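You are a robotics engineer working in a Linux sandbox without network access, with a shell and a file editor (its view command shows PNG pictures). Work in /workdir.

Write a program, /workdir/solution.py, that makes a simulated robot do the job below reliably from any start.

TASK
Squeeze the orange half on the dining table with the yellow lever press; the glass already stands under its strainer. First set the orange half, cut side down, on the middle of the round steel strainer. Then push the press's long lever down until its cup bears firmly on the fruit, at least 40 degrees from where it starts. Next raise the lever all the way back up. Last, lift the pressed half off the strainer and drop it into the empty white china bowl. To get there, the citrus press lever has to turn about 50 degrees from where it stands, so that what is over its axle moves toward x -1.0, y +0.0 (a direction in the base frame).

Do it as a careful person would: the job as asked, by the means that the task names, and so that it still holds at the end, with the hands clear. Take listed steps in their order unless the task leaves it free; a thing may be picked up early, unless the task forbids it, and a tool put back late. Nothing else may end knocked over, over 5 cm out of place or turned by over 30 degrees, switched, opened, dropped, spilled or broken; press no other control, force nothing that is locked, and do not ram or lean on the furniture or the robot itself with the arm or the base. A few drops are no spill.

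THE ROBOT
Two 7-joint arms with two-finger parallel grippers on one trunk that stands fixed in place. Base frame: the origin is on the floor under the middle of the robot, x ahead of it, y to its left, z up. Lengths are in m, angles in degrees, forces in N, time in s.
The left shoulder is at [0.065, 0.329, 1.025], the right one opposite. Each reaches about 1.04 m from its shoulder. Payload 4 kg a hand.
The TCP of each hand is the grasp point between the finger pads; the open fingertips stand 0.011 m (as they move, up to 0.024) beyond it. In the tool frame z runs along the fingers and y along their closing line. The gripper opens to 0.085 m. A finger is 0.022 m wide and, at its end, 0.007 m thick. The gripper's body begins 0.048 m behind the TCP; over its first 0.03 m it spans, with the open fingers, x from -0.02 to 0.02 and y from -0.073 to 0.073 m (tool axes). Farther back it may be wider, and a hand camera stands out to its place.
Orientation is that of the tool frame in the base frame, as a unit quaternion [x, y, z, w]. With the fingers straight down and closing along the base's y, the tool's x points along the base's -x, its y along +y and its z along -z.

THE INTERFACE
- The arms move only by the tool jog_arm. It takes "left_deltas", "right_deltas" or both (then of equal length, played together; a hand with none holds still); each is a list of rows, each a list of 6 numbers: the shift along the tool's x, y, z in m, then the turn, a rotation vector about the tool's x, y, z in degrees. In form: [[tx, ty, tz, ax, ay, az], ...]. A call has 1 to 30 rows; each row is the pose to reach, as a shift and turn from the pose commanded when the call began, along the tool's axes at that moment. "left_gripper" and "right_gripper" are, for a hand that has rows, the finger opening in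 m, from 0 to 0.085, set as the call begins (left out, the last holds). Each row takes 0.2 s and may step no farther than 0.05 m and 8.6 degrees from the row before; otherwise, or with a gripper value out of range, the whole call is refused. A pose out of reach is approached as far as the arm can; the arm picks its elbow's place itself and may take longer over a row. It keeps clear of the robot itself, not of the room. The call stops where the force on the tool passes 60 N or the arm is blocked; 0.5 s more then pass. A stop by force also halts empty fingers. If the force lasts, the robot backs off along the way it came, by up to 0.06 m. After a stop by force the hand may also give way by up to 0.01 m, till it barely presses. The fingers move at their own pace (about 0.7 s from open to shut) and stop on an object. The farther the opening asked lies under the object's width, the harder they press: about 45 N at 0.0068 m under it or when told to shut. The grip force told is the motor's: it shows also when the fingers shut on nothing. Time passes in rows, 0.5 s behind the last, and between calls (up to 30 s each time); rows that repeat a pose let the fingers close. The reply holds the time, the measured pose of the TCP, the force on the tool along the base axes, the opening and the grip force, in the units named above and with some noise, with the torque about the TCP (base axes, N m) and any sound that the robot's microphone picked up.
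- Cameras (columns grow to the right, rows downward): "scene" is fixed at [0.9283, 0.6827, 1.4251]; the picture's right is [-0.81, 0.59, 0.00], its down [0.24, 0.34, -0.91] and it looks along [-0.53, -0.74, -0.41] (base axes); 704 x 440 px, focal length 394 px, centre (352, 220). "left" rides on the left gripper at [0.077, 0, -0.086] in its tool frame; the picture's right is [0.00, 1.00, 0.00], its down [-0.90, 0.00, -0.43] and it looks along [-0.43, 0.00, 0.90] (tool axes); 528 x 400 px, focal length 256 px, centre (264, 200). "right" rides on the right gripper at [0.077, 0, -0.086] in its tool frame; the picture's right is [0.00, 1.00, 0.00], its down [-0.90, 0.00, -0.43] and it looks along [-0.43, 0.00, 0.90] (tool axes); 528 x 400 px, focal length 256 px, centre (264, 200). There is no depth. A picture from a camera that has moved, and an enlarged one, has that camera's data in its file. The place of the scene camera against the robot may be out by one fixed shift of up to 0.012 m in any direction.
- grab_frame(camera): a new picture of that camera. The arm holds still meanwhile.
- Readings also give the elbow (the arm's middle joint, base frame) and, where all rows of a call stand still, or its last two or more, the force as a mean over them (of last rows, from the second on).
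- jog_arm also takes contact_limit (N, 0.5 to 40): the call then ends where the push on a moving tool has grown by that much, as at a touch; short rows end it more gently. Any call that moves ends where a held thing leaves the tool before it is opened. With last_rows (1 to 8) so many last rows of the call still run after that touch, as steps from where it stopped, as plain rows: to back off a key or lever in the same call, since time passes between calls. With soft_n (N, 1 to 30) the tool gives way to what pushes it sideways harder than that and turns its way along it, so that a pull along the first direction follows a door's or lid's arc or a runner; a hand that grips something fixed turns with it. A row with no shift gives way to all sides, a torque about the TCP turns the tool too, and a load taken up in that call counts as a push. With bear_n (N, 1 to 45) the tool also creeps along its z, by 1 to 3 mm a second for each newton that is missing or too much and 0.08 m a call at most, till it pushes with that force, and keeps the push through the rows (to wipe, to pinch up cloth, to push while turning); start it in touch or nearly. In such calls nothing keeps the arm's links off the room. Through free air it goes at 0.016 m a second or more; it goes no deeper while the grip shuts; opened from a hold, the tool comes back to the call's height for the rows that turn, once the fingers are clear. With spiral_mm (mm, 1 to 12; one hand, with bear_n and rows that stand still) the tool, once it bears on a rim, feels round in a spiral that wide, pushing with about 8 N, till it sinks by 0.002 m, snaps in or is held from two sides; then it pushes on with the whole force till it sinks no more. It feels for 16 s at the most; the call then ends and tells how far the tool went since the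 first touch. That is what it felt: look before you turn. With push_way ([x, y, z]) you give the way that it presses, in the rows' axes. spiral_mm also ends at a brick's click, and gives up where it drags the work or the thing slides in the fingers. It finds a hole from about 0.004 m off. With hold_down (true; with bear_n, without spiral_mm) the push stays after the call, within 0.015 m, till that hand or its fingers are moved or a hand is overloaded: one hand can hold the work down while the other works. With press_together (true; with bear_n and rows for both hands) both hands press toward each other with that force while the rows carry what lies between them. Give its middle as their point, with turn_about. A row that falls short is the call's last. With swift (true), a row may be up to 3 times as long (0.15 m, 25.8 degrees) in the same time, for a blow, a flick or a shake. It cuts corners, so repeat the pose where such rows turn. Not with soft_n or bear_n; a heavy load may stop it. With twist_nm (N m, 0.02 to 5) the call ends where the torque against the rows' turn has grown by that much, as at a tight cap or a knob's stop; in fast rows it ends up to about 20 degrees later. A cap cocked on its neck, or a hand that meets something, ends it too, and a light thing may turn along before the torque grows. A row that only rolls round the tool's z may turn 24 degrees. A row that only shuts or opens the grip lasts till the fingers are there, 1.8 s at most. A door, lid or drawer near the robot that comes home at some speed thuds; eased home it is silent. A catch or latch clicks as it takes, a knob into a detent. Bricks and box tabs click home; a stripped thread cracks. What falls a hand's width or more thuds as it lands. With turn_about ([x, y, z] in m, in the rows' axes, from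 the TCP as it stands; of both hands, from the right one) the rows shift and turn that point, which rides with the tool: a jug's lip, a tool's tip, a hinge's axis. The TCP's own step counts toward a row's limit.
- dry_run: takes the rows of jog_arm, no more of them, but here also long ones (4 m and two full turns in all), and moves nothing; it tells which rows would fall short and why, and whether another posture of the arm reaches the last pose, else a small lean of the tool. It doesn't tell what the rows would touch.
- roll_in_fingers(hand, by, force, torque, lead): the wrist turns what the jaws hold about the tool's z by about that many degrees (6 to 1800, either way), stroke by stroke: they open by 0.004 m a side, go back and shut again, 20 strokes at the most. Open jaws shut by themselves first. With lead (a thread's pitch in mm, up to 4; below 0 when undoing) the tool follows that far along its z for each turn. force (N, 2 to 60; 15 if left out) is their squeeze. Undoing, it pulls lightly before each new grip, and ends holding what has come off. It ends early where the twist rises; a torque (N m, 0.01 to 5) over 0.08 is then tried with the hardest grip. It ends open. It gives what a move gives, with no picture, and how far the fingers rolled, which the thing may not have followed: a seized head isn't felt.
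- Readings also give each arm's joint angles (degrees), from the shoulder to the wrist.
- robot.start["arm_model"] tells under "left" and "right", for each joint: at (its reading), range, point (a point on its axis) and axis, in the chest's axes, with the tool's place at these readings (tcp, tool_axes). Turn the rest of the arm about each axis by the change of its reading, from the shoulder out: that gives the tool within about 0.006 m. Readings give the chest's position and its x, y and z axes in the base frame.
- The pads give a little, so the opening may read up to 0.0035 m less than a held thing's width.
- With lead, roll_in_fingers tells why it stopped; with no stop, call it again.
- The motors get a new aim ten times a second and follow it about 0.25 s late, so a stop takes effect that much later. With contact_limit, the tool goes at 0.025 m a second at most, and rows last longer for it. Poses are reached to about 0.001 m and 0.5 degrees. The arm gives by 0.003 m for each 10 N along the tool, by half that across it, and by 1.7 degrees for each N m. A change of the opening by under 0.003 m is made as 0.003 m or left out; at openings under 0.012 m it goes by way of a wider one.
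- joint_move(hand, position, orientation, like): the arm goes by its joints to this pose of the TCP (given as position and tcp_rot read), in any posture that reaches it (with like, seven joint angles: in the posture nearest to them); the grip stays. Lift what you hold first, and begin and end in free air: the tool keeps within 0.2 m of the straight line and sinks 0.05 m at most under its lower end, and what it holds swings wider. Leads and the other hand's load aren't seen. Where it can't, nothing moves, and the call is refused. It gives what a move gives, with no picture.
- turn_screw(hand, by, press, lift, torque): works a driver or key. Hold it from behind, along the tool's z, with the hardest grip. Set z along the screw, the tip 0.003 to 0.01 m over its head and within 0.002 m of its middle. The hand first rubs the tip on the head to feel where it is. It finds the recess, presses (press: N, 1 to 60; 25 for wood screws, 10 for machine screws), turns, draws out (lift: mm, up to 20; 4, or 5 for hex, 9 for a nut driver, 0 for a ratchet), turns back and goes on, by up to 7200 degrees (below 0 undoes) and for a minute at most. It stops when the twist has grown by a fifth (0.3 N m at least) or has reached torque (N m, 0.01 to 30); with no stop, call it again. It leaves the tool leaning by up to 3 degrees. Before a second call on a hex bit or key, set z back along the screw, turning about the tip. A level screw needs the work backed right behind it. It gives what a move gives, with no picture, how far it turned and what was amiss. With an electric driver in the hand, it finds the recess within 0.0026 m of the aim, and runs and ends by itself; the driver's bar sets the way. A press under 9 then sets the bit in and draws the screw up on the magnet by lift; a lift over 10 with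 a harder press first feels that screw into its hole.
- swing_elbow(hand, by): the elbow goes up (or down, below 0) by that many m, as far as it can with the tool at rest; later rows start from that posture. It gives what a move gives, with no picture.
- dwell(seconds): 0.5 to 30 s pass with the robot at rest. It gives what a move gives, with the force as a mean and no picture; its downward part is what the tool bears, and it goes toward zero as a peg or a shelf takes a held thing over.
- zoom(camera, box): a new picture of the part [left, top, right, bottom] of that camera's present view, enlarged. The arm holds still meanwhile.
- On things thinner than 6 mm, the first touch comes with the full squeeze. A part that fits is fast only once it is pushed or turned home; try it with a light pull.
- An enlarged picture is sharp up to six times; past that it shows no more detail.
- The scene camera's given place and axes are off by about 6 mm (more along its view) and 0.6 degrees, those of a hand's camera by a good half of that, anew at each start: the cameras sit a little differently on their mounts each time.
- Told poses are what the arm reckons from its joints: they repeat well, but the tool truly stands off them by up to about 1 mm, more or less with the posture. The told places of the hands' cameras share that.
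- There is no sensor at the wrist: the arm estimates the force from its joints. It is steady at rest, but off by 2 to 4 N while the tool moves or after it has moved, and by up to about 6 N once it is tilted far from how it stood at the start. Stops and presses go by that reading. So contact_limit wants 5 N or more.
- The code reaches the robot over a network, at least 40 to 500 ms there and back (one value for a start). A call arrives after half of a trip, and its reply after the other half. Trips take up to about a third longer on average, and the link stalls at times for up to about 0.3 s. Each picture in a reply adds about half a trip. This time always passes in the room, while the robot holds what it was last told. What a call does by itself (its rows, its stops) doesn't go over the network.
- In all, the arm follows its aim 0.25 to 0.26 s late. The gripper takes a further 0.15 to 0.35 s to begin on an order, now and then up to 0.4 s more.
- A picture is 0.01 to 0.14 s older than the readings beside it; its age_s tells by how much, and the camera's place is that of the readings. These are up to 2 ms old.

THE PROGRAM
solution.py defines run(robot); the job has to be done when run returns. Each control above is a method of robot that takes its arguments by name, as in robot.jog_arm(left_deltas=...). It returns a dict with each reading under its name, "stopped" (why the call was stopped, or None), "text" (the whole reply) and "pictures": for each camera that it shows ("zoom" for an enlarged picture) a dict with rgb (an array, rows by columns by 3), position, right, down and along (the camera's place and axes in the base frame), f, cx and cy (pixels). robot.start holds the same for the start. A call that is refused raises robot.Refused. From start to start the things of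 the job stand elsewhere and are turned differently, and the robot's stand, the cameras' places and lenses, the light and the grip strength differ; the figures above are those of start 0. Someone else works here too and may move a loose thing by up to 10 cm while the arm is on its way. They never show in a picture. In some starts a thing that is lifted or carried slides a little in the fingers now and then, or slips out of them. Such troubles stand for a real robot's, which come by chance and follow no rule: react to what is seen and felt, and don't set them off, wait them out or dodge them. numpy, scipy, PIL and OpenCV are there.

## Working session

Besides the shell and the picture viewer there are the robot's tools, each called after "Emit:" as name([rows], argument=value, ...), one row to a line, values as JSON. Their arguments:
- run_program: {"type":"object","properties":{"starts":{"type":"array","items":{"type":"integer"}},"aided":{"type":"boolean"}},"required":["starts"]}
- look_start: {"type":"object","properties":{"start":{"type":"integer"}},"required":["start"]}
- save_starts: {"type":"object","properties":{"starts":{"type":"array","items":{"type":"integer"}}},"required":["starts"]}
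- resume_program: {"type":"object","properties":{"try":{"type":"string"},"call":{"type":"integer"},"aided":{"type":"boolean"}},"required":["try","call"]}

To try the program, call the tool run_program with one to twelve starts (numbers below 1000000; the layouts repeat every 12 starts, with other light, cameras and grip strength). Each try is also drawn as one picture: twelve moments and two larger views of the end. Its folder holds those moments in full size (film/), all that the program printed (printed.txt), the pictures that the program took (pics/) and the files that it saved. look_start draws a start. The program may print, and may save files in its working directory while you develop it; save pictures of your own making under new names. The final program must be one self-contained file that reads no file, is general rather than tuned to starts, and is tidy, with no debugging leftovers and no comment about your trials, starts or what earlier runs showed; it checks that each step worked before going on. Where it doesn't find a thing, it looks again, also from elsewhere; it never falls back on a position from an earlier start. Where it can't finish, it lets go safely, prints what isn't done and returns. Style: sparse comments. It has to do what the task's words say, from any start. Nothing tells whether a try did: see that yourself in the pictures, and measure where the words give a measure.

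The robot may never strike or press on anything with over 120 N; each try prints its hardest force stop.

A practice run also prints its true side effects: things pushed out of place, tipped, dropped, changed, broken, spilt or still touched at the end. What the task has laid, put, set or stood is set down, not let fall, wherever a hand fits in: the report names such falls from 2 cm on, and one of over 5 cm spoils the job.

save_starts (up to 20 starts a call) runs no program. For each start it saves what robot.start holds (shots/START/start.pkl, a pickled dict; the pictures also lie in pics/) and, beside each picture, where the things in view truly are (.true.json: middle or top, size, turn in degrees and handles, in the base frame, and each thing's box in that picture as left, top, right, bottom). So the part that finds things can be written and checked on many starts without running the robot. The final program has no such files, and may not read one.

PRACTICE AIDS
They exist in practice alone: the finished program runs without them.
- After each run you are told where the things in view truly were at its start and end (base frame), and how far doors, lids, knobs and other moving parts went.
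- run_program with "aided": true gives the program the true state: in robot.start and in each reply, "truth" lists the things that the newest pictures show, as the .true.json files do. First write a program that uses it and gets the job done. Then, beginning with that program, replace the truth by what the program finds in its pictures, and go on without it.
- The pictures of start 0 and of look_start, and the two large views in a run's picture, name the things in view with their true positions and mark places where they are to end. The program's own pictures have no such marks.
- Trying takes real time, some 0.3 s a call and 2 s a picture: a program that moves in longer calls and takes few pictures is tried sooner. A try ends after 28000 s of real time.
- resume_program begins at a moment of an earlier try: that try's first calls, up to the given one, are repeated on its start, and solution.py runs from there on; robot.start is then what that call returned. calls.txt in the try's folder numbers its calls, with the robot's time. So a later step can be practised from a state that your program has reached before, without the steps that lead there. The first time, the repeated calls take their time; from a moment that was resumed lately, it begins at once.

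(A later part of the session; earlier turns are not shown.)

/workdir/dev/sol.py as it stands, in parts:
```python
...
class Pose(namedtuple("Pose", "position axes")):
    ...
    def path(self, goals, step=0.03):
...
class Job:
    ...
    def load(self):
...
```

Emit:
run_program(starts=[72,73,74,75,76,77,78,79,80,81,82,83])

```text
start 72: the program ran to its end; ended at 164 s after 91 calls; force stops 0; side effects: none; picture: runs/039_start72/film.png
truly, at the start (base frame, m): orange half middle [0.49, 0.046, 0.806], turned -8.0 degrees; citrus press strainer top [0.68, -0.17, 0.96], turned -90.0 degrees; citrus press lever middle [0.691, -0.17, 1.131], turned to 0.5 degrees (shut 0.0, open 60.0); china bowl middle [0.711, 0.047, 0.829], turned -169.0 degrees; china lid middle [0.65, 0.36, 0.84], turned -180.0 degrees; juice glass middle [0.68, -0.17, 0.858], turned 180.0 degrees
truly, at the end (base frame, m): orange half middle [0.705, 0.048, 0.809], turned -7.0 degrees; citrus press strainer top [0.68, -0.17, 0.96], turned -90.0 degrees; citrus press lever middle [0.691, -0.17, 1.132], turned to 0.1 degrees (shut 0.0, open 60.0); china bowl middle [0.711, 0.047, 0.829], turned -169.0 degrees; juice glass middle [0.68, -0.17, 0.858], turned -180.0 degrees; citrus press middle [0.66, -0.17, 0.908], turned -90.0 degrees; peach middle [0.962, 0.068, 0.918], turned 85.0 degrees; peach middle [1.014, 0.055, 0.968], turned -85.0 degrees; peach middle [0.987, 0.138, 0.917], turned 72.0 degrees; china lid middle [0.65, 0.36, 0.84], turned -180.0 degrees; peach middle [1.013, 0.009, 0.915], turned -40.0 degrees; peach middle [1.037, 0.13, 0.976], turned 62.0 degrees; peach middle [1.036, 0.078, 0.901], turned -49.0 degrees; terracotta bowl middle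 [1.035, 0.08, 0.902], turned -168.0 degrees
truly, parts that move: citrus press lever turns from 0 (shut) to 60 (open) degrees: 0.5 at the start, -0 to 60 on the way, 0.1 at the end

start 73: the program ran to its end; ended at 163 s after 88 calls; force stops 0; side effects: none; picture: runs/039_start73/film.png
truly, at the start (base frame, m): orange half middle [0.499, 0.177, 0.806], turned 140.0 degrees; citrus press strainer top [0.68, -0.07, 0.96], turned -90.0 degrees; citrus press lever middle [0.691, -0.07, 1.131], turned to 0.5 degrees (shut 0.0, open 60.0); china bowl middle [0.677, 0.255, 0.829], turned 93.0 degrees; china lid middle [0.65, 0.46, 0.84], turned -180.0 degrees
truly, at the end (base frame, m): orange half middle [0.671, 0.255, 0.809], turned 138.0 degrees; citrus press strainer top [0.68, -0.07, 0.96], turned -90.0 degrees; citrus press lever middle [0.691, -0.07, 1.132], turned to 0.1 degrees (shut 0.0, open 60.0); china bowl middle [0.677, 0.255, 0.829], turned 93.0 degrees; juice glass middle [0.68, -0.07, 0.858], turned -180.0 degrees; china lid middle [0.65, 0.46, 0.84], turned -180.0 degrees; citrus press middle [0.66, -0.07, 0.908], turned -90.0 degrees; peach middle [0.962, 0.168, 0.918], turned 85.0 degrees; peach middle [0.987, 0.238, 0.917], turned 72.0 degrees; peach middle [1.014, 0.155, 0.968], turned -85.0 degrees; peach middle [1.037, 0.23, 0.976], turned 62.0 degrees
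truly, parts that move: citrus press lever turns from 0 (shut) to 60 (open) degrees: 0.5 at the start, -0 to 60 on the way, 0.1 at the end

start 74: the program ran to its end; ended at 160 s after 92 calls; force stops 0; side effects: none; picture: runs/039_start74/film.png
truly, at the start (base frame, m): orange half middle [0.505, 0.115, 0.806], turned 20.0 degrees; citrus press strainer top [0.68, -0.07, 0.96], turned -90.0 degrees; citrus press lever middle [0.691, -0.07, 1.131], turned to 0.5 degrees (shut 0.0, open 60.0); china bowl middle [0.699, 0.239, 0.829], turned -9.0 degrees; china lid middle [0.65, 0.46, 0.84], turned -180.0 degrees
truly, at the end (base frame, m): orange half middle [0.69, 0.241, 0.809], turned 19.0 degrees; citrus press strainer top [0.68, -0.07, 0.96], turned -90.0 degrees; citrus press lever middle [0.691, -0.07, 1.132], turned to 0.1 degrees (shut 0.0, open 60.0); china bowl middle [0.699, 0.239, 0.829], turned -9.0 degrees; juice glass middle [0.68, -0.07, 0.858], turned -180.0 degrees; citrus press middle [0.66, -0.07, 0.908], turned -90.0 degrees; china lid middle [0.65, 0.46, 0.84], turned -180.0 degrees; peach middle [0.962, 0.168, 0.918], turned 85.0 degrees; peach middle [0.987, 0.238, 0.917], turned 72.0 degrees; peach middle [1.014, 0.155, 0.968], turned -85.0 degrees; peach middle [1.038, 0.23, 0.976], turned 62.0 degrees; peach middle [1.013, 0.109, 0.915], turned -40.0 degrees
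truly, parts that move: citrus press lever turns from 0 (shut) to 60 (open) degrees: 0.5 at the start, -0 to 60 on the way, 0.1 at the end

start 75: the program ran to its end; ended at 158 s after 97 calls; force stops 0; side effects: none; picture: runs/039_start75/film.png
truly, at the start (base frame, m): orange half middle [0.522, 0.283, 0.806], turned -56.0 degrees; citrus press strainer top [0.68, -0.07, 0.96], turned -90.0 degrees; citrus press lever middle [0.691, -0.07, 1.131], turned to 0.5 degrees (shut 0.0, open 60.0); china bowl middle [0.725, 0.169, 0.829], turned -87.0 degrees; china lid middle [0.65, 0.46, 0.84], turned -180.0 degrees
truly, at the end (base frame, m): orange half middle [0.717, 0.168, 0.809], turned -75.0 degrees; citrus press strainer top [0.68, -0.07, 0.96], turned -90.0 degrees; citrus press lever middle [0.691, -0.07, 1.132], turned to 0.1 degrees (shut 0.0, open 60.0); china bowl middle [0.725, 0.169, 0.829], turned -87.0 degrees; juice glass middle [0.68, -0.07, 0.858], turned -180.0 degrees; citrus press middle [0.66, -0.07, 0.908], turned -90.0 degrees; peach middle [0.962, 0.168, 0.918], turned 85.0 degrees; peach middle [0.987, 0.238, 0.917], turned 72.0 degrees; peach middle [1.014, 0.155, 0.968], turned -85.0 degrees; china lid middle [0.65, 0.46, 0.84], turned -180.0 degrees; peach middle [1.013, 0.109, 0.915], turned -40.0 degrees; peach middle [1.038, 0.23, 0.976], turned 62.0 degrees; peach middle [1.036, 0.178, 0.901], turned -49.0 degrees; terracotta bowl middle [1.035, 0.18, 0.902], turned -168.0 degrees; peach middle [1.058, 0.248, 0.91], turned -156.0 degrees; wooden riser middle [1.035, 0.18, 0.824], turned -180.0 degrees
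truly, parts that move: citrus press lever turns from 0 (shut) to 60 (open) degrees: 0.5 at the start, -0 to 60 on the way, 0.1 at the end

start 76: the program ran to its end; ended at 175 s after 110 calls; force stops 0; side effects: none; picture: runs/039_start76/film.png
truly, at the start (base frame, m): orange half middle [0.509, 0.108, 0.806], turned -98.0 degrees; citrus press strainer top [0.68, -0.17, 0.96], turned -90.0 degrees; citrus press lever middle [0.691, -0.17, 1.131], turned to 0.5 degrees (shut 0.0, open 60.0); china bowl middle [0.701, 0.049, 0.829], turned -10.0 degrees; china lid middle [0.65, 0.36, 0.84], turned -180.0 degrees; juice glass middle [0.68, -0.17, 0.858], turned 180.0 degrees
truly, at the end (base frame, m): orange half middle [0.693, 0.048, 0.809], turned -93.0 degrees; citrus press strainer top [0.68, -0.17, 0.96], turned -90.0 degrees; citrus press lever middle [0.691, -0.17, 1.132], turned to 0.2 degrees (shut 0.0, open 60.0); china bowl middle [0.701, 0.049, 0.829], turned -10.0 degrees; juice glass middle [0.68, -0.169, 0.858], turned -180.0 degrees; citrus press middle [0.66, -0.17, 0.908], turned -90.0 degrees; peach middle [0.962, 0.068, 0.918], turned 85.0 degrees; peach middle [1.014, 0.055, 0.968], turned -85.0 degrees; peach middle [0.987, 0.138, 0.917], turned 72.0 degrees; china lid middle [0.65, 0.36, 0.84], turned -180.0 degrees; peach middle [1.013, 0.009, 0.915], turned -40.0 degrees; peach middle [1.038, 0.13, 0.976], turned 62.0 degrees; peach middle [1.036, 0.078, 0.901], turned -49.0 degrees; terracotta bowl middle [1.035, 0.08, 0.902], turned -168.0 degrees
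truly, parts that move: citrus press lever turns from 0 (shut) to 60 (open) degrees: 0.5 at the start, -0 to 60 on the way, 0.2 at the end

start 77: the program ran to its end; ended at 152 s after 92 calls; force stops 0; side effects: none; picture: runs/039_start77/film.png
truly, at the start (base frame, m): orange half middle [0.505, 0.124, 0.806], turned -107.0 degrees; citrus press strainer top [0.68, -0.07, 0.96], turned -90.0 degrees; citrus press lever middle [0.691, -0.07, 1.131], turned to 0.5 degrees (shut 0.0, open 60.0); china bowl middle [0.665, 0.21, 0.829], turned -180.0 degrees; china lid middle [0.65, 0.46, 0.84], turned -180.0 degrees
truly, at the end (base frame, m): orange half middle [0.657, 0.209, 0.809], turned -94.0 degrees; citrus press strainer top [0.68, -0.07, 0.96], turned -90.0 degrees; citrus press lever middle [0.691, -0.07, 1.132], turned to 0.1 degrees (shut 0.0, open 60.0); china bowl middle [0.665, 0.21, 0.829], turned -180.0 degrees; juice glass middle [0.68, -0.07, 0.858], turned -180.0 degrees; citrus press middle [0.66, -0.07, 0.908], turned -90.0 degrees; china lid middle [0.65, 0.46, 0.84], turned -180.0 degrees; peach middle [0.962, 0.168, 0.918], turned 85.0 degrees; peach middle [0.987, 0.238, 0.917], turned 72.0 degrees; peach middle [1.014, 0.155, 0.968], turned -85.0 degrees
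truly, parts that move: citrus press lever turns from 0 (shut) to 60 (open) degrees: 0.5 at the start, 0 to 60 on the way, 0.1 at the end

start 78: the program ran to its end; ended at 199 s after 95 calls; force stops 0; side effects: none; picture: runs/039_start78/film.png
truly, at the start (base frame, m): orange half middle [0.513, 0.195, 0.806], turned -111.0 degrees; citrus press strainer top [0.68, -0.07, 0.96], turned -90.0 degrees; citrus press lever middle [0.691, -0.07, 1.131], turned to 0.5 degrees (shut 0.0, open 60.0); china bowl middle [0.709, 0.215, 0.829], turned -81.0 degrees; china lid middle [0.65, 0.46, 0.84], turned -180.0 degrees
truly, at the end (base frame, m): orange half middle [0.702, 0.215, 0.809], turned -108.0 degrees; citrus press strainer top [0.686, -0.07, 0.96], turned -89.0 degrees; citrus press lever middle [0.697, -0.07, 1.132], turned to 0.2 degrees (shut 0.0, open 60.0); china bowl middle [0.709, 0.215, 0.829], turned -81.0 degrees; juice glass middle [0.685, -0.07, 0.858], turned -179.0 degrees; citrus press middle [0.666, -0.07, 0.908], turned -89.0 degrees; china lid middle [0.65, 0.46, 0.84], turned -180.0 degrees; peach middle [0.962, 0.168, 0.918], turned 85.0 degrees; peach middle [0.987, 0.238, 0.917], turned 72.0 degrees; peach middle [1.013, 0.155, 0.968], turned -85.0 degrees; peach middle [1.038, 0.23, 0.976], turned 62.0 degrees; peach middle [1.013, 0.109, 0.915], turned -40.0 degrees; peach middle [1.036, 0.178, 0.901], turned -49.0 degrees; terracotta bowl middle [1.035, 0.18, 0.902], turned -168.0 degrees
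truly, parts that move: citrus press lever turns from 0 (shut) to 60 (open) degrees: 0.5 at the start, -0 to 60 on the way, 0.2 at the end

start 79: the program ran to its end; ended at 138 s after 82 calls; force stops 0; side effects: none; picture: runs/039_start79/film.png
truly, at the start (base frame, m): orange half middle [0.502, 0.104, 0.806], turned -121.0 degrees; citrus press strainer top [0.68, -0.12, 0.96], turned -90.0 degrees; citrus press lever middle [0.691, -0.12, 1.131], turned to 0.5 degrees (shut 0.0, open 60.0); china bowl middle [0.669, 0.184, 0.829], turned -178.0 degrees; china lid middle [0.65, 0.41, 0.84], turned -180.0 degrees
truly, at the end (base frame, m): orange half middle [0.666, 0.182, 0.809], turned -110.0 degrees; citrus press strainer top [0.68, -0.12, 0.96], turned -90.0 degrees; citrus press lever middle [0.691, -0.12, 1.132], turned to 0.1 degrees (shut 0.0, open 60.0); china bowl middle [0.667, 0.183, 0.829], turned -179.0 degrees; juice glass middle [0.68, -0.12, 0.858], turned -180.0 degrees; citrus press middle [0.66, -0.12, 0.908], turned -90.0 degrees; china lid middle [0.65, 0.41, 0.84], turned -180.0 degrees; peach middle [0.962, 0.118, 0.918], turned 85.0 degrees; peach middle [0.987, 0.188, 0.917], turned 72.0 degrees; peach middle [1.014, 0.105, 0.968], turned -85.0 degrees; peach middle [1.013, 0.059, 0.915], turned -40.0 degrees; peach middle [1.037, 0.18, 0.976], turned 62.0 degrees; terracotta bowl middle [1.035, 0.13, 0.902], turned -168.0 degrees; wooden riser middle [1.035, 0.13, 0.824], turned -180.0 degrees; peach middle [1.087, 0.134, 0.97], turned -176.0 degrees
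truly, parts that move: citrus press lever turns from 0 (shut) to 60 (open) degrees: 0.5 at the start, -0 to 60 on the way, 0.1 at the end

start 80: the program ran to its end; ended at 192 s after 93 calls; force stops 0; side effects: none; picture: runs/039_start80/film.png
truly, at the start (base frame, m): orange half middle [0.485, 0.126, 0.806], turned -92.0 degrees; citrus press strainer top [0.68, -0.12, 0.96], turned -90.0 degrees; citrus press lever middle [0.691, -0.12, 1.131], turned to 0.5 degrees (shut 0.0, open 60.0); china bowl middle [0.741, 0.086, 0.829], turned 90.0 degrees; china lid middle [0.65, 0.41, 0.84], turned -180.0 degrees
truly, at the end (base frame, m): orange half middle [0.734, 0.086, 0.809], turned -92.0 degrees; citrus press strainer top [0.682, -0.12, 0.96], turned -89.0 degrees; citrus press lever middle [0.693, -0.12, 1.132], turned to 0.1 degrees (shut 0.0, open 60.0); china bowl middle [0.741, 0.086, 0.829], turned 90.0 degrees; juice glass middle [0.682, -0.12, 0.858], turned -180.0 degrees; citrus press middle [0.662, -0.12, 0.908], turned -89.0 degrees; peach middle [0.962, 0.118, 0.918], turned 85.0 degrees; peach middle [1.014, 0.105, 0.968], turned -85.0 degrees; peach middle [0.987, 0.188, 0.917], turned 72.0 degrees; peach middle [1.013, 0.059, 0.915], turned -40.0 degrees; peach middle [1.037, 0.18, 0.976], turned 62.0 degrees; peach middle [1.036, 0.128, 0.901], turned -49.0 degrees; terracotta bowl middle [1.035, 0.13, 0.902], turned -168.0 degrees; china lid middle [0.65, 0.41, 0.84], turned -180.0 degrees; wooden riser middle [1.035, 0.13, 0.824], turned -180.0 degrees; peach middle [1.087, 0.134, 0.97], turned -176.0 degrees
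truly, parts that move: citrus press lever turns from 0 (shut) to 60 (open) degrees: 0.5 at the start, -0 to 60 on the way, 0.1 at the end

start 81: the program ran to its end; ended at 174 s after 92 calls; force stops 0; side effects: none; picture: runs/039_start81/film.png
truly, at the start (base frame, m): orange half middle [0.498, 0.028, 0.806], turned 154.0 degrees; citrus press strainer top [0.68, -0.12, 0.96], turned -90.0 degrees; citrus press lever middle [0.691, -0.12, 1.131], turned to 0.5 degrees (shut 0.0, open 60.0); china bowl middle [0.595, 0.193, 0.829], turned 177.0 degrees; china lid middle [0.65, 0.41, 0.84], turned -180.0 degrees
truly, at the end (base frame, m): orange half middle [0.589, 0.194, 0.809], turned 138.0 degrees; citrus press strainer top [0.68, -0.12, 0.96], turned -90.0 degrees; citrus press lever middle [0.691, -0.12, 1.132], turned to 0.1 degrees (shut 0.0, open 60.0); china bowl middle [0.595, 0.193, 0.829], turned 177.0 degrees; juice glass middle [0.68, -0.12, 0.858], turned -180.0 degrees; citrus press middle [0.66, -0.12, 0.908], turned -90.0 degrees; china lid middle [0.65, 0.41, 0.84], turned -180.0 degrees
truly, parts that move: citrus press lever turns from 0 (shut) to 60 (open) degrees: 0.5 at the start, -0 to 60 on the way, 0.1 at the end

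start 82: the program ran to its end; ended at 153 s after 90 calls; force stops 0; side effects: none; picture: runs/039_start82/film.png
truly, at the start (base frame, m): orange half middle [0.509, 0.215, 0.806], turned 28.0 degrees; citrus press strainer top [0.68, -0.07, 0.96], turned -90.0 degrees; citrus press lever middle [0.691, -0.07, 1.131], turned to 0.5 degrees (shut 0.0, open 60.0); china bowl middle [0.697, 0.152, 0.829], turned -174.0 degrees; china lid middle [0.65, 0.46, 0.84], turned -180.0 degrees
truly, at the end (base frame, m): orange half middle [0.689, 0.152, 0.809], turned 26.0 degrees; citrus press strainer top [0.68, -0.07, 0.96], turned -90.0 degrees; citrus press lever middle [0.691, -0.07, 1.132], turned to 0.1 degrees (shut 0.0, open 60.0); china bowl middle [0.697, 0.152, 0.829], turned -174.0 degrees; juice glass middle [0.68, -0.07, 0.858], turned -180.0 degrees; citrus press middle [0.66, -0.07, 0.908], turned -90.0 degrees; peach middle [0.962, 0.168, 0.918], turned 85.0 degrees; peach middle [0.987, 0.238, 0.917], turned 72.0 degrees; peach middle [1.014, 0.155, 0.968], turned -85.0 degrees; china lid middle [0.65, 0.46, 0.84], turned -180.0 degrees; peach middle [1.013, 0.109, 0.915], turned -40.0 degrees; peach middle [1.037, 0.23, 0.976], turned 62.0 degrees; peach middle [1.036, 0.178, 0.901], turned -49.0 degrees; terracotta bowl middle [1.035, 0.18, 0.902], turned -168.0 degrees
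truly, parts that move: citrus press lever turns from 0 (shut) to 60 (open) degrees: 0.5 at the start, -0 to 60 on the way, 0.1 at the end

start 83: the program ran to its end; ended at 162 s after 90 calls; force stops 0; side effects: none; picture: runs/039_start83/film.png
truly, at the start (base frame, m): orange half middle [0.517, 0.097, 0.806], turned -153.0 degrees; citrus press strainer top [0.68, -0.17, 0.96], turned -90.0 degrees; citrus press lever middle [0.691, -0.17, 1.131], turned to 0.5 degrees (shut 0.0, open 60.0); china bowl middle [0.714, 0.077, 0.829], turned 97.0 degrees; china lid middle [0.65, 0.36, 0.84], turned -180.0 degrees; juice glass middle [0.68, -0.17, 0.858], turned 180.0 degrees
truly, at the end (base frame, m): orange half middle [0.706, 0.075, 0.809], turned -152.0 degrees; citrus press strainer top [0.68, -0.17, 0.96], turned -90.0 degrees; citrus press lever middle [0.691, -0.17, 1.132], turned to 0.2 degrees (shut 0.0, open 60.0); china bowl middle [0.714, 0.077, 0.829], turned 97.0 degrees; juice glass middle [0.68, -0.17, 0.858], turned -180.0 degrees; citrus press middle [0.66, -0.17, 0.908], turned -90.0 degrees; peach middle [0.962, 0.068, 0.918], turned 85.0 degrees; peach middle [0.987, 0.138, 0.917], turned 72.0 degrees; china lid middle [0.65, 0.36, 0.84], turned -180.0 degrees; peach middle [1.013, 0.055, 0.968], turned -85.0 degrees; peach middle [1.013, 0.009, 0.915], turned -40.0 degrees; peach middle [1.038, 0.13, 0.976], turned 62.0 degrees; peach middle [1.036, 0.078, 0.901], turned -49.0 degrees; terracotta bowl middle [1.035, 0.08, 0.902], turned -168.0 degrees
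truly, parts that move: citrus press lever turns from 0 (shut) to 60 (open) degrees: 0.5 at the start, 0.1 to 60 on the way, 0.2 at the end
```

```bash
cd /workdir && wc -c runs/039_*/printed.txt | tail -1; for d in runs/039_*; do echo -n "$(basename $d):$(ls $d/pics/*.png | wc -l) "; done; echo; ls runs/039_start76/pics/*.png | xargs -n1 basename | tr '\n' ' '; echo; ls runs/039_start76/film; python - <<'E'
import glob,cv2,numpy as np,os
def lab(im,t): cv2.putText(im,t,(3,16),0,0.55,(0,255,0),2); return im
fs=sorted(f for f in glob.glob('/workdir/runs/039_start76/pics/*.png') if 'left' in f)[2:]
ims=[lab(cv2.resize(cv2.imread(f),(264,200)),os.path.basename(f)) for f in fs]
ims+=[ims[0]*0]*(-len(ims)%5)
cv2.imwrite('/workdir/v/a.png',np.vstack([np.hstack(ims[i:i+5]) for i in range(0,len(ims),5)]))
E
```

```text
0 total
039_start72:25 039_start73:25 039_start74:25 039_start75:25 039_start76:28 039_start77:25 039_start78:25 039_start79:24 039_start80:25 039_start81:25 039_start82:25 039_start83:25 
000_left.png 000_right.png 000_scene.png 004_left.png 005_right.png 008_right.png 011_left.png 024_right.png 025_left.png 028_left.png 040_left.png 041_right.png 043_left.png 044_right.png 052_right.png 053_left.png 054_right.png 055_left.png 066_right.png 104_right.png 105_left.png 106_right.png 107_left.png 110_left.png 111_right.png 125_left.png 133_right.png 134_left.png 
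00_0s.png
01_19s.png
02_37s.png
03_49s.png
04_63s.png
05_74s.png
06_91s.png
07_102s.png
08_117s.png
09_131s.png
10_155s.png
11_175s.png
```

View /workdir/v/a.png

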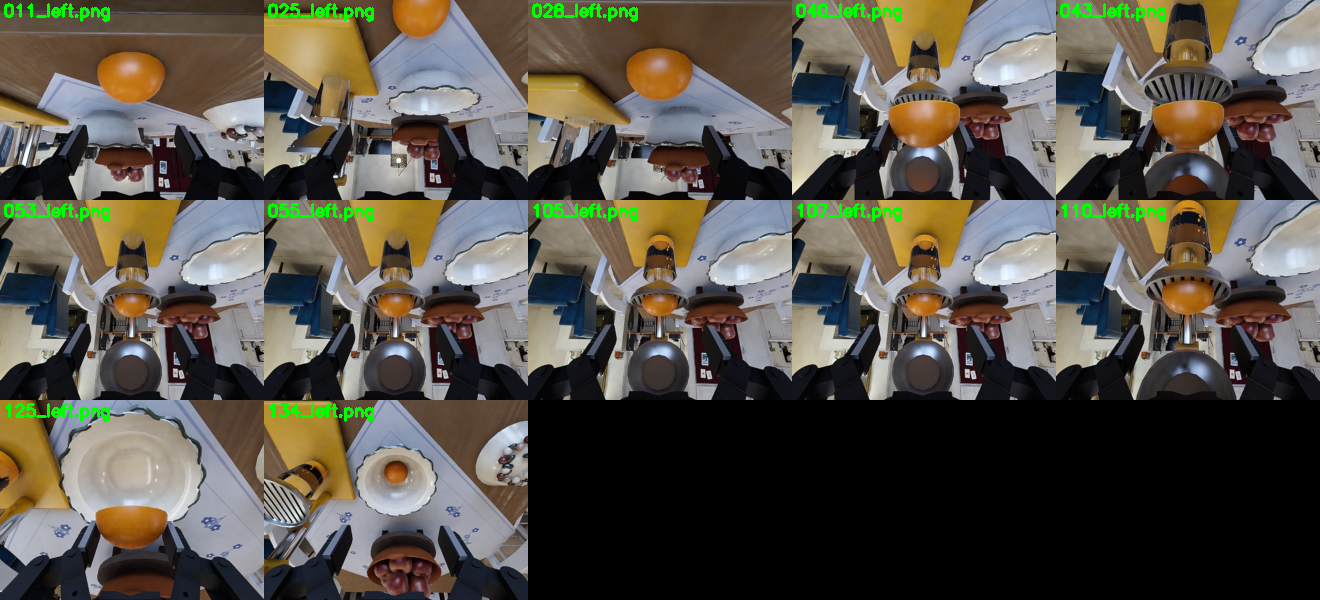

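View /workdir/runs/039_start76/film.png

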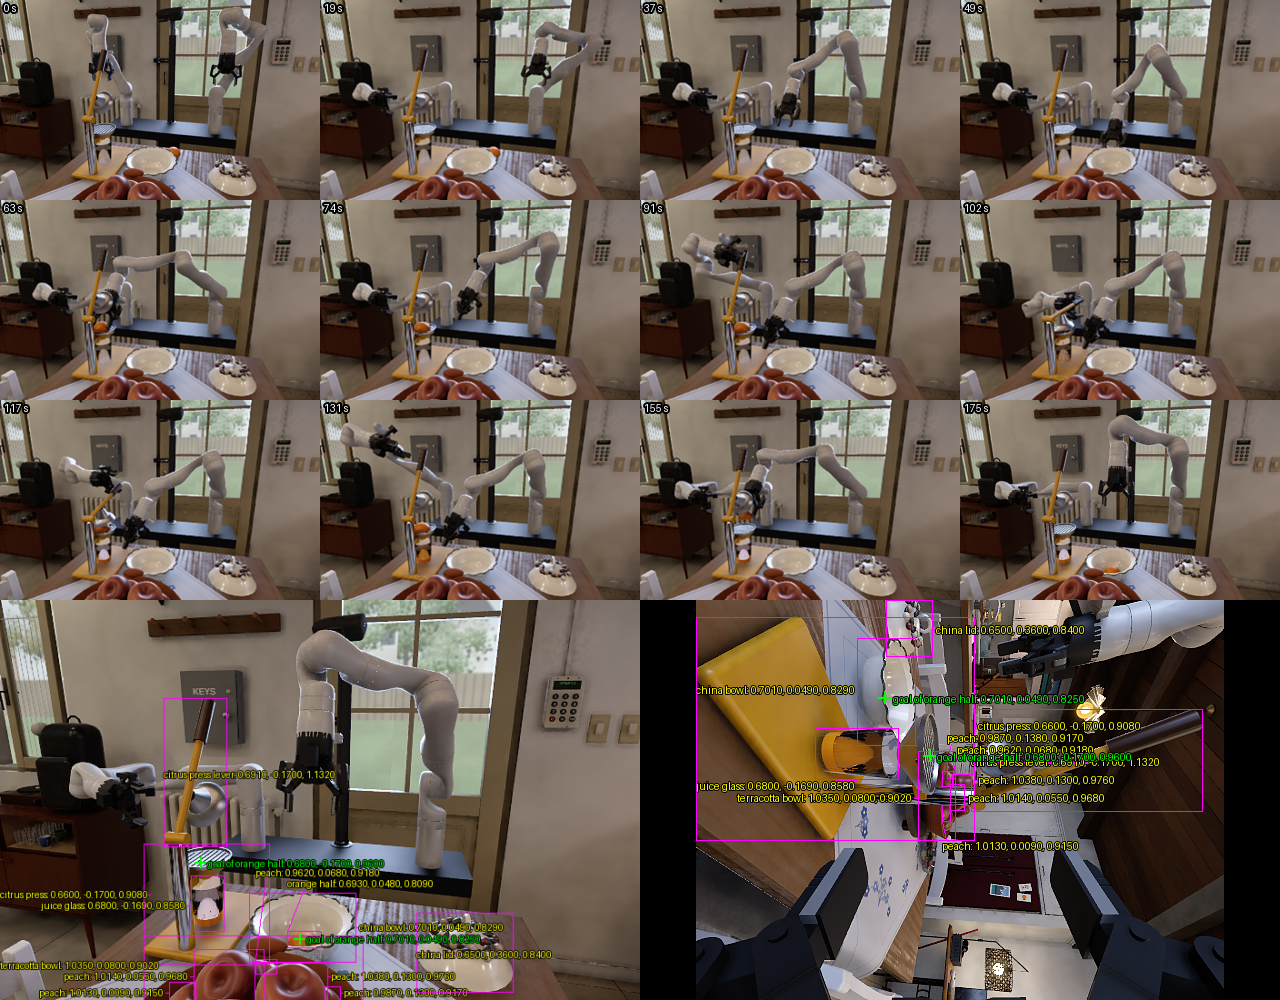

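```bash
cd /workdir && python - <<'E'
import glob,cv2,numpy as np,os
def lab(im,t): cv2.putText(im,t,(3,16),0,0.55,(0,255,0),2); return im
cells=[]
for d in sorted(glob.glob('/workdir/runs/039_*')):
    L=sorted(glob.glob(d+'/pics/*left.png')); R=sorted(glob.glob(d+'/pics/*right.png'))
    a=cv2.rotate(cv2.imread(L[-6])[50:270,190:340],cv2.ROTATE_180)
    b=cv2.resize(cv2.rotate(cv2.imread(R[-1])[100:215,110:280],cv2.ROTATE_90_COUNTERCLOCKWISE),(150,220))
    c=cv2.imread(L[-1])[50:270,174:354]
    cells.append(lab(np.hstack([a,b,c]),d[-2:]))
cv2.imwrite('/workdir/v/a.png',np.vstack([np.hstack(cells[i:i+3]) for i in range(0,12,3)]))
E
md5sum solution.py runs/039_start83/solution.py
```

```text
166ed1e61dd3c0db9907a3c51aa8783e  solution.py
166ed1e61dd3c0db9907a3c51aa8783e  runs/039_start83/solution.py
```

View /workdir/v/a.png

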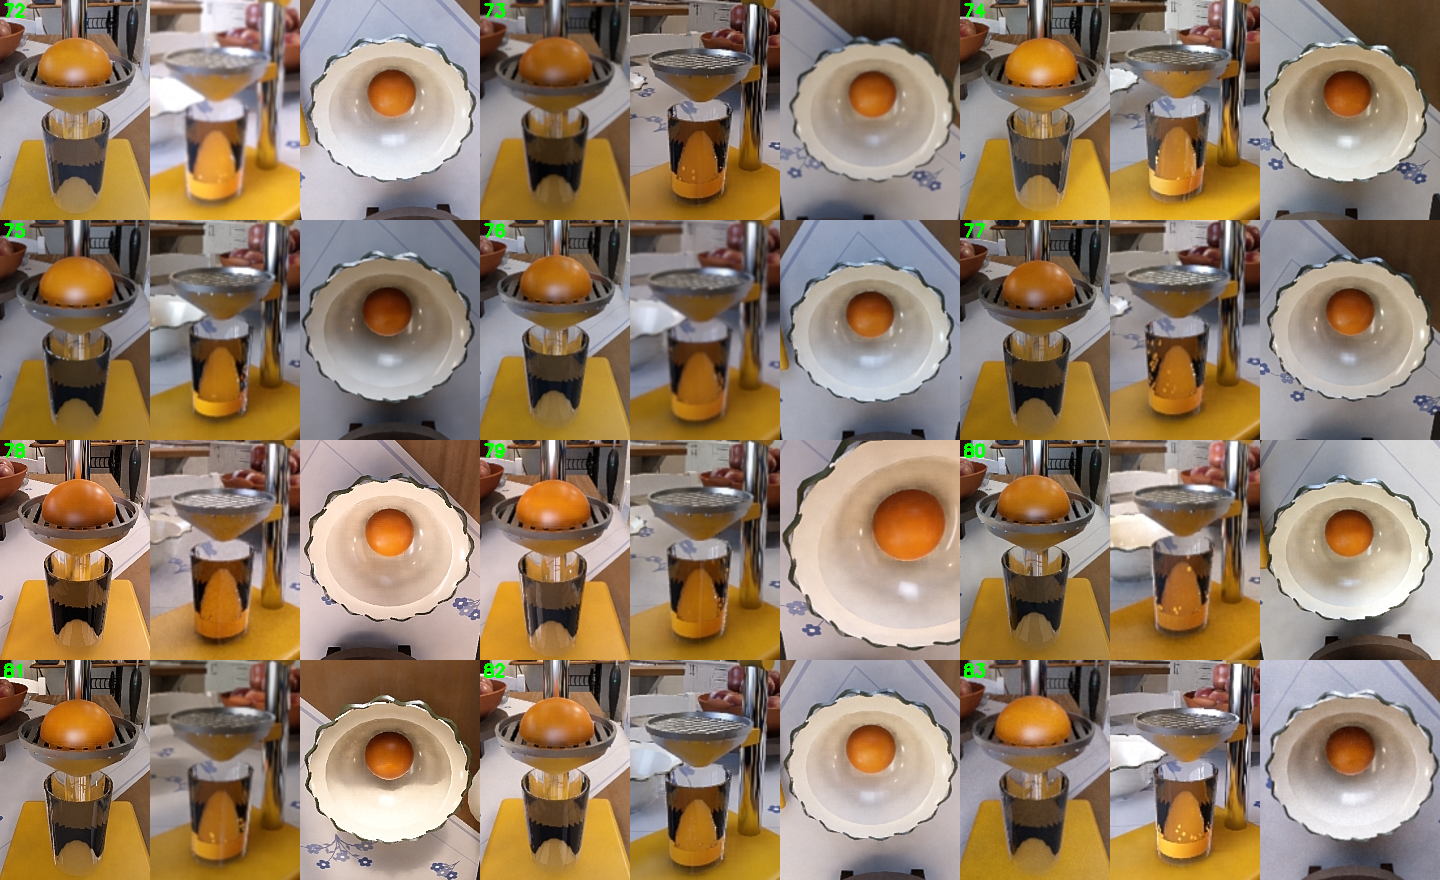

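```bash
cd /workdir && tail -14 runs/039_start79/calls.txt; python - <<'E'
import glob,json
f=sorted(glob.glob('/workdir/runs/039_start79/pics/*left*.json'))
for x in f[-2:]: print(x,json.load(open(x)).get('position'))
E
```

```text
69 120.5 s dry_run
70 121.8 s jog_arm
71 121.9 s grab_frame
72 122.0 s grab_frame
73 123.5 s jog_arm
74 126.0 s jog_arm
75 128.3 s jog_arm
76 130.2 s jog_arm
77 132.3 s jog_arm
78 132.3 s dry_run
79 135.4 s jog_arm
80 137.3 s jog_arm
81 137.4 s grab_frame
82 137.5 s grab_frame
/workdir/runs/039_start79/pics/088_left.json [0.5202, -0.1185, 1.0286]
/workdir/runs/039_start79/pics/101_left.json [0.5418, 0.1482, 1.0211]
```

View /workdir/runs/039_start79/film.png

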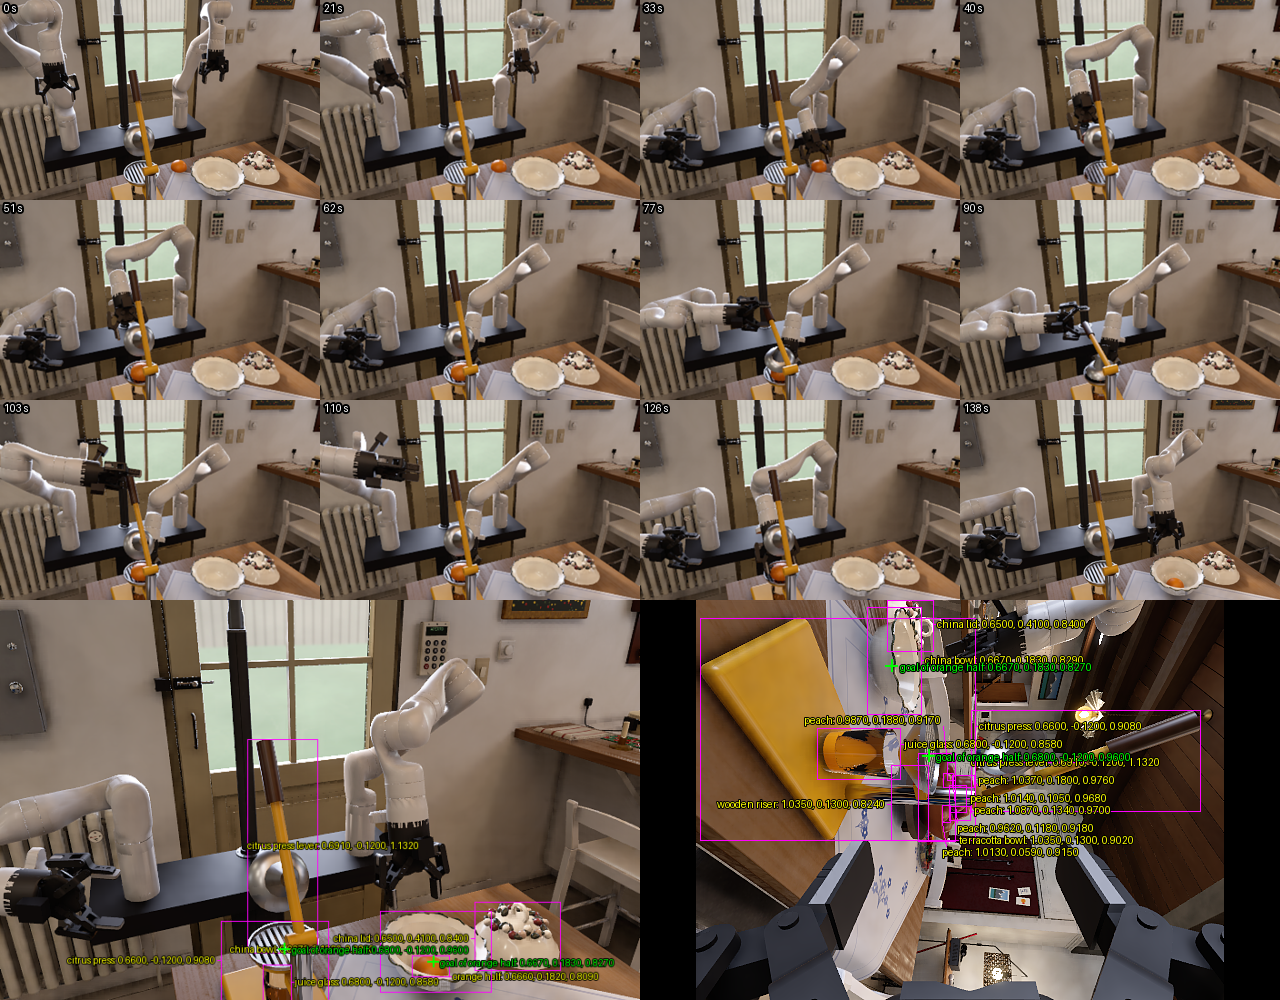

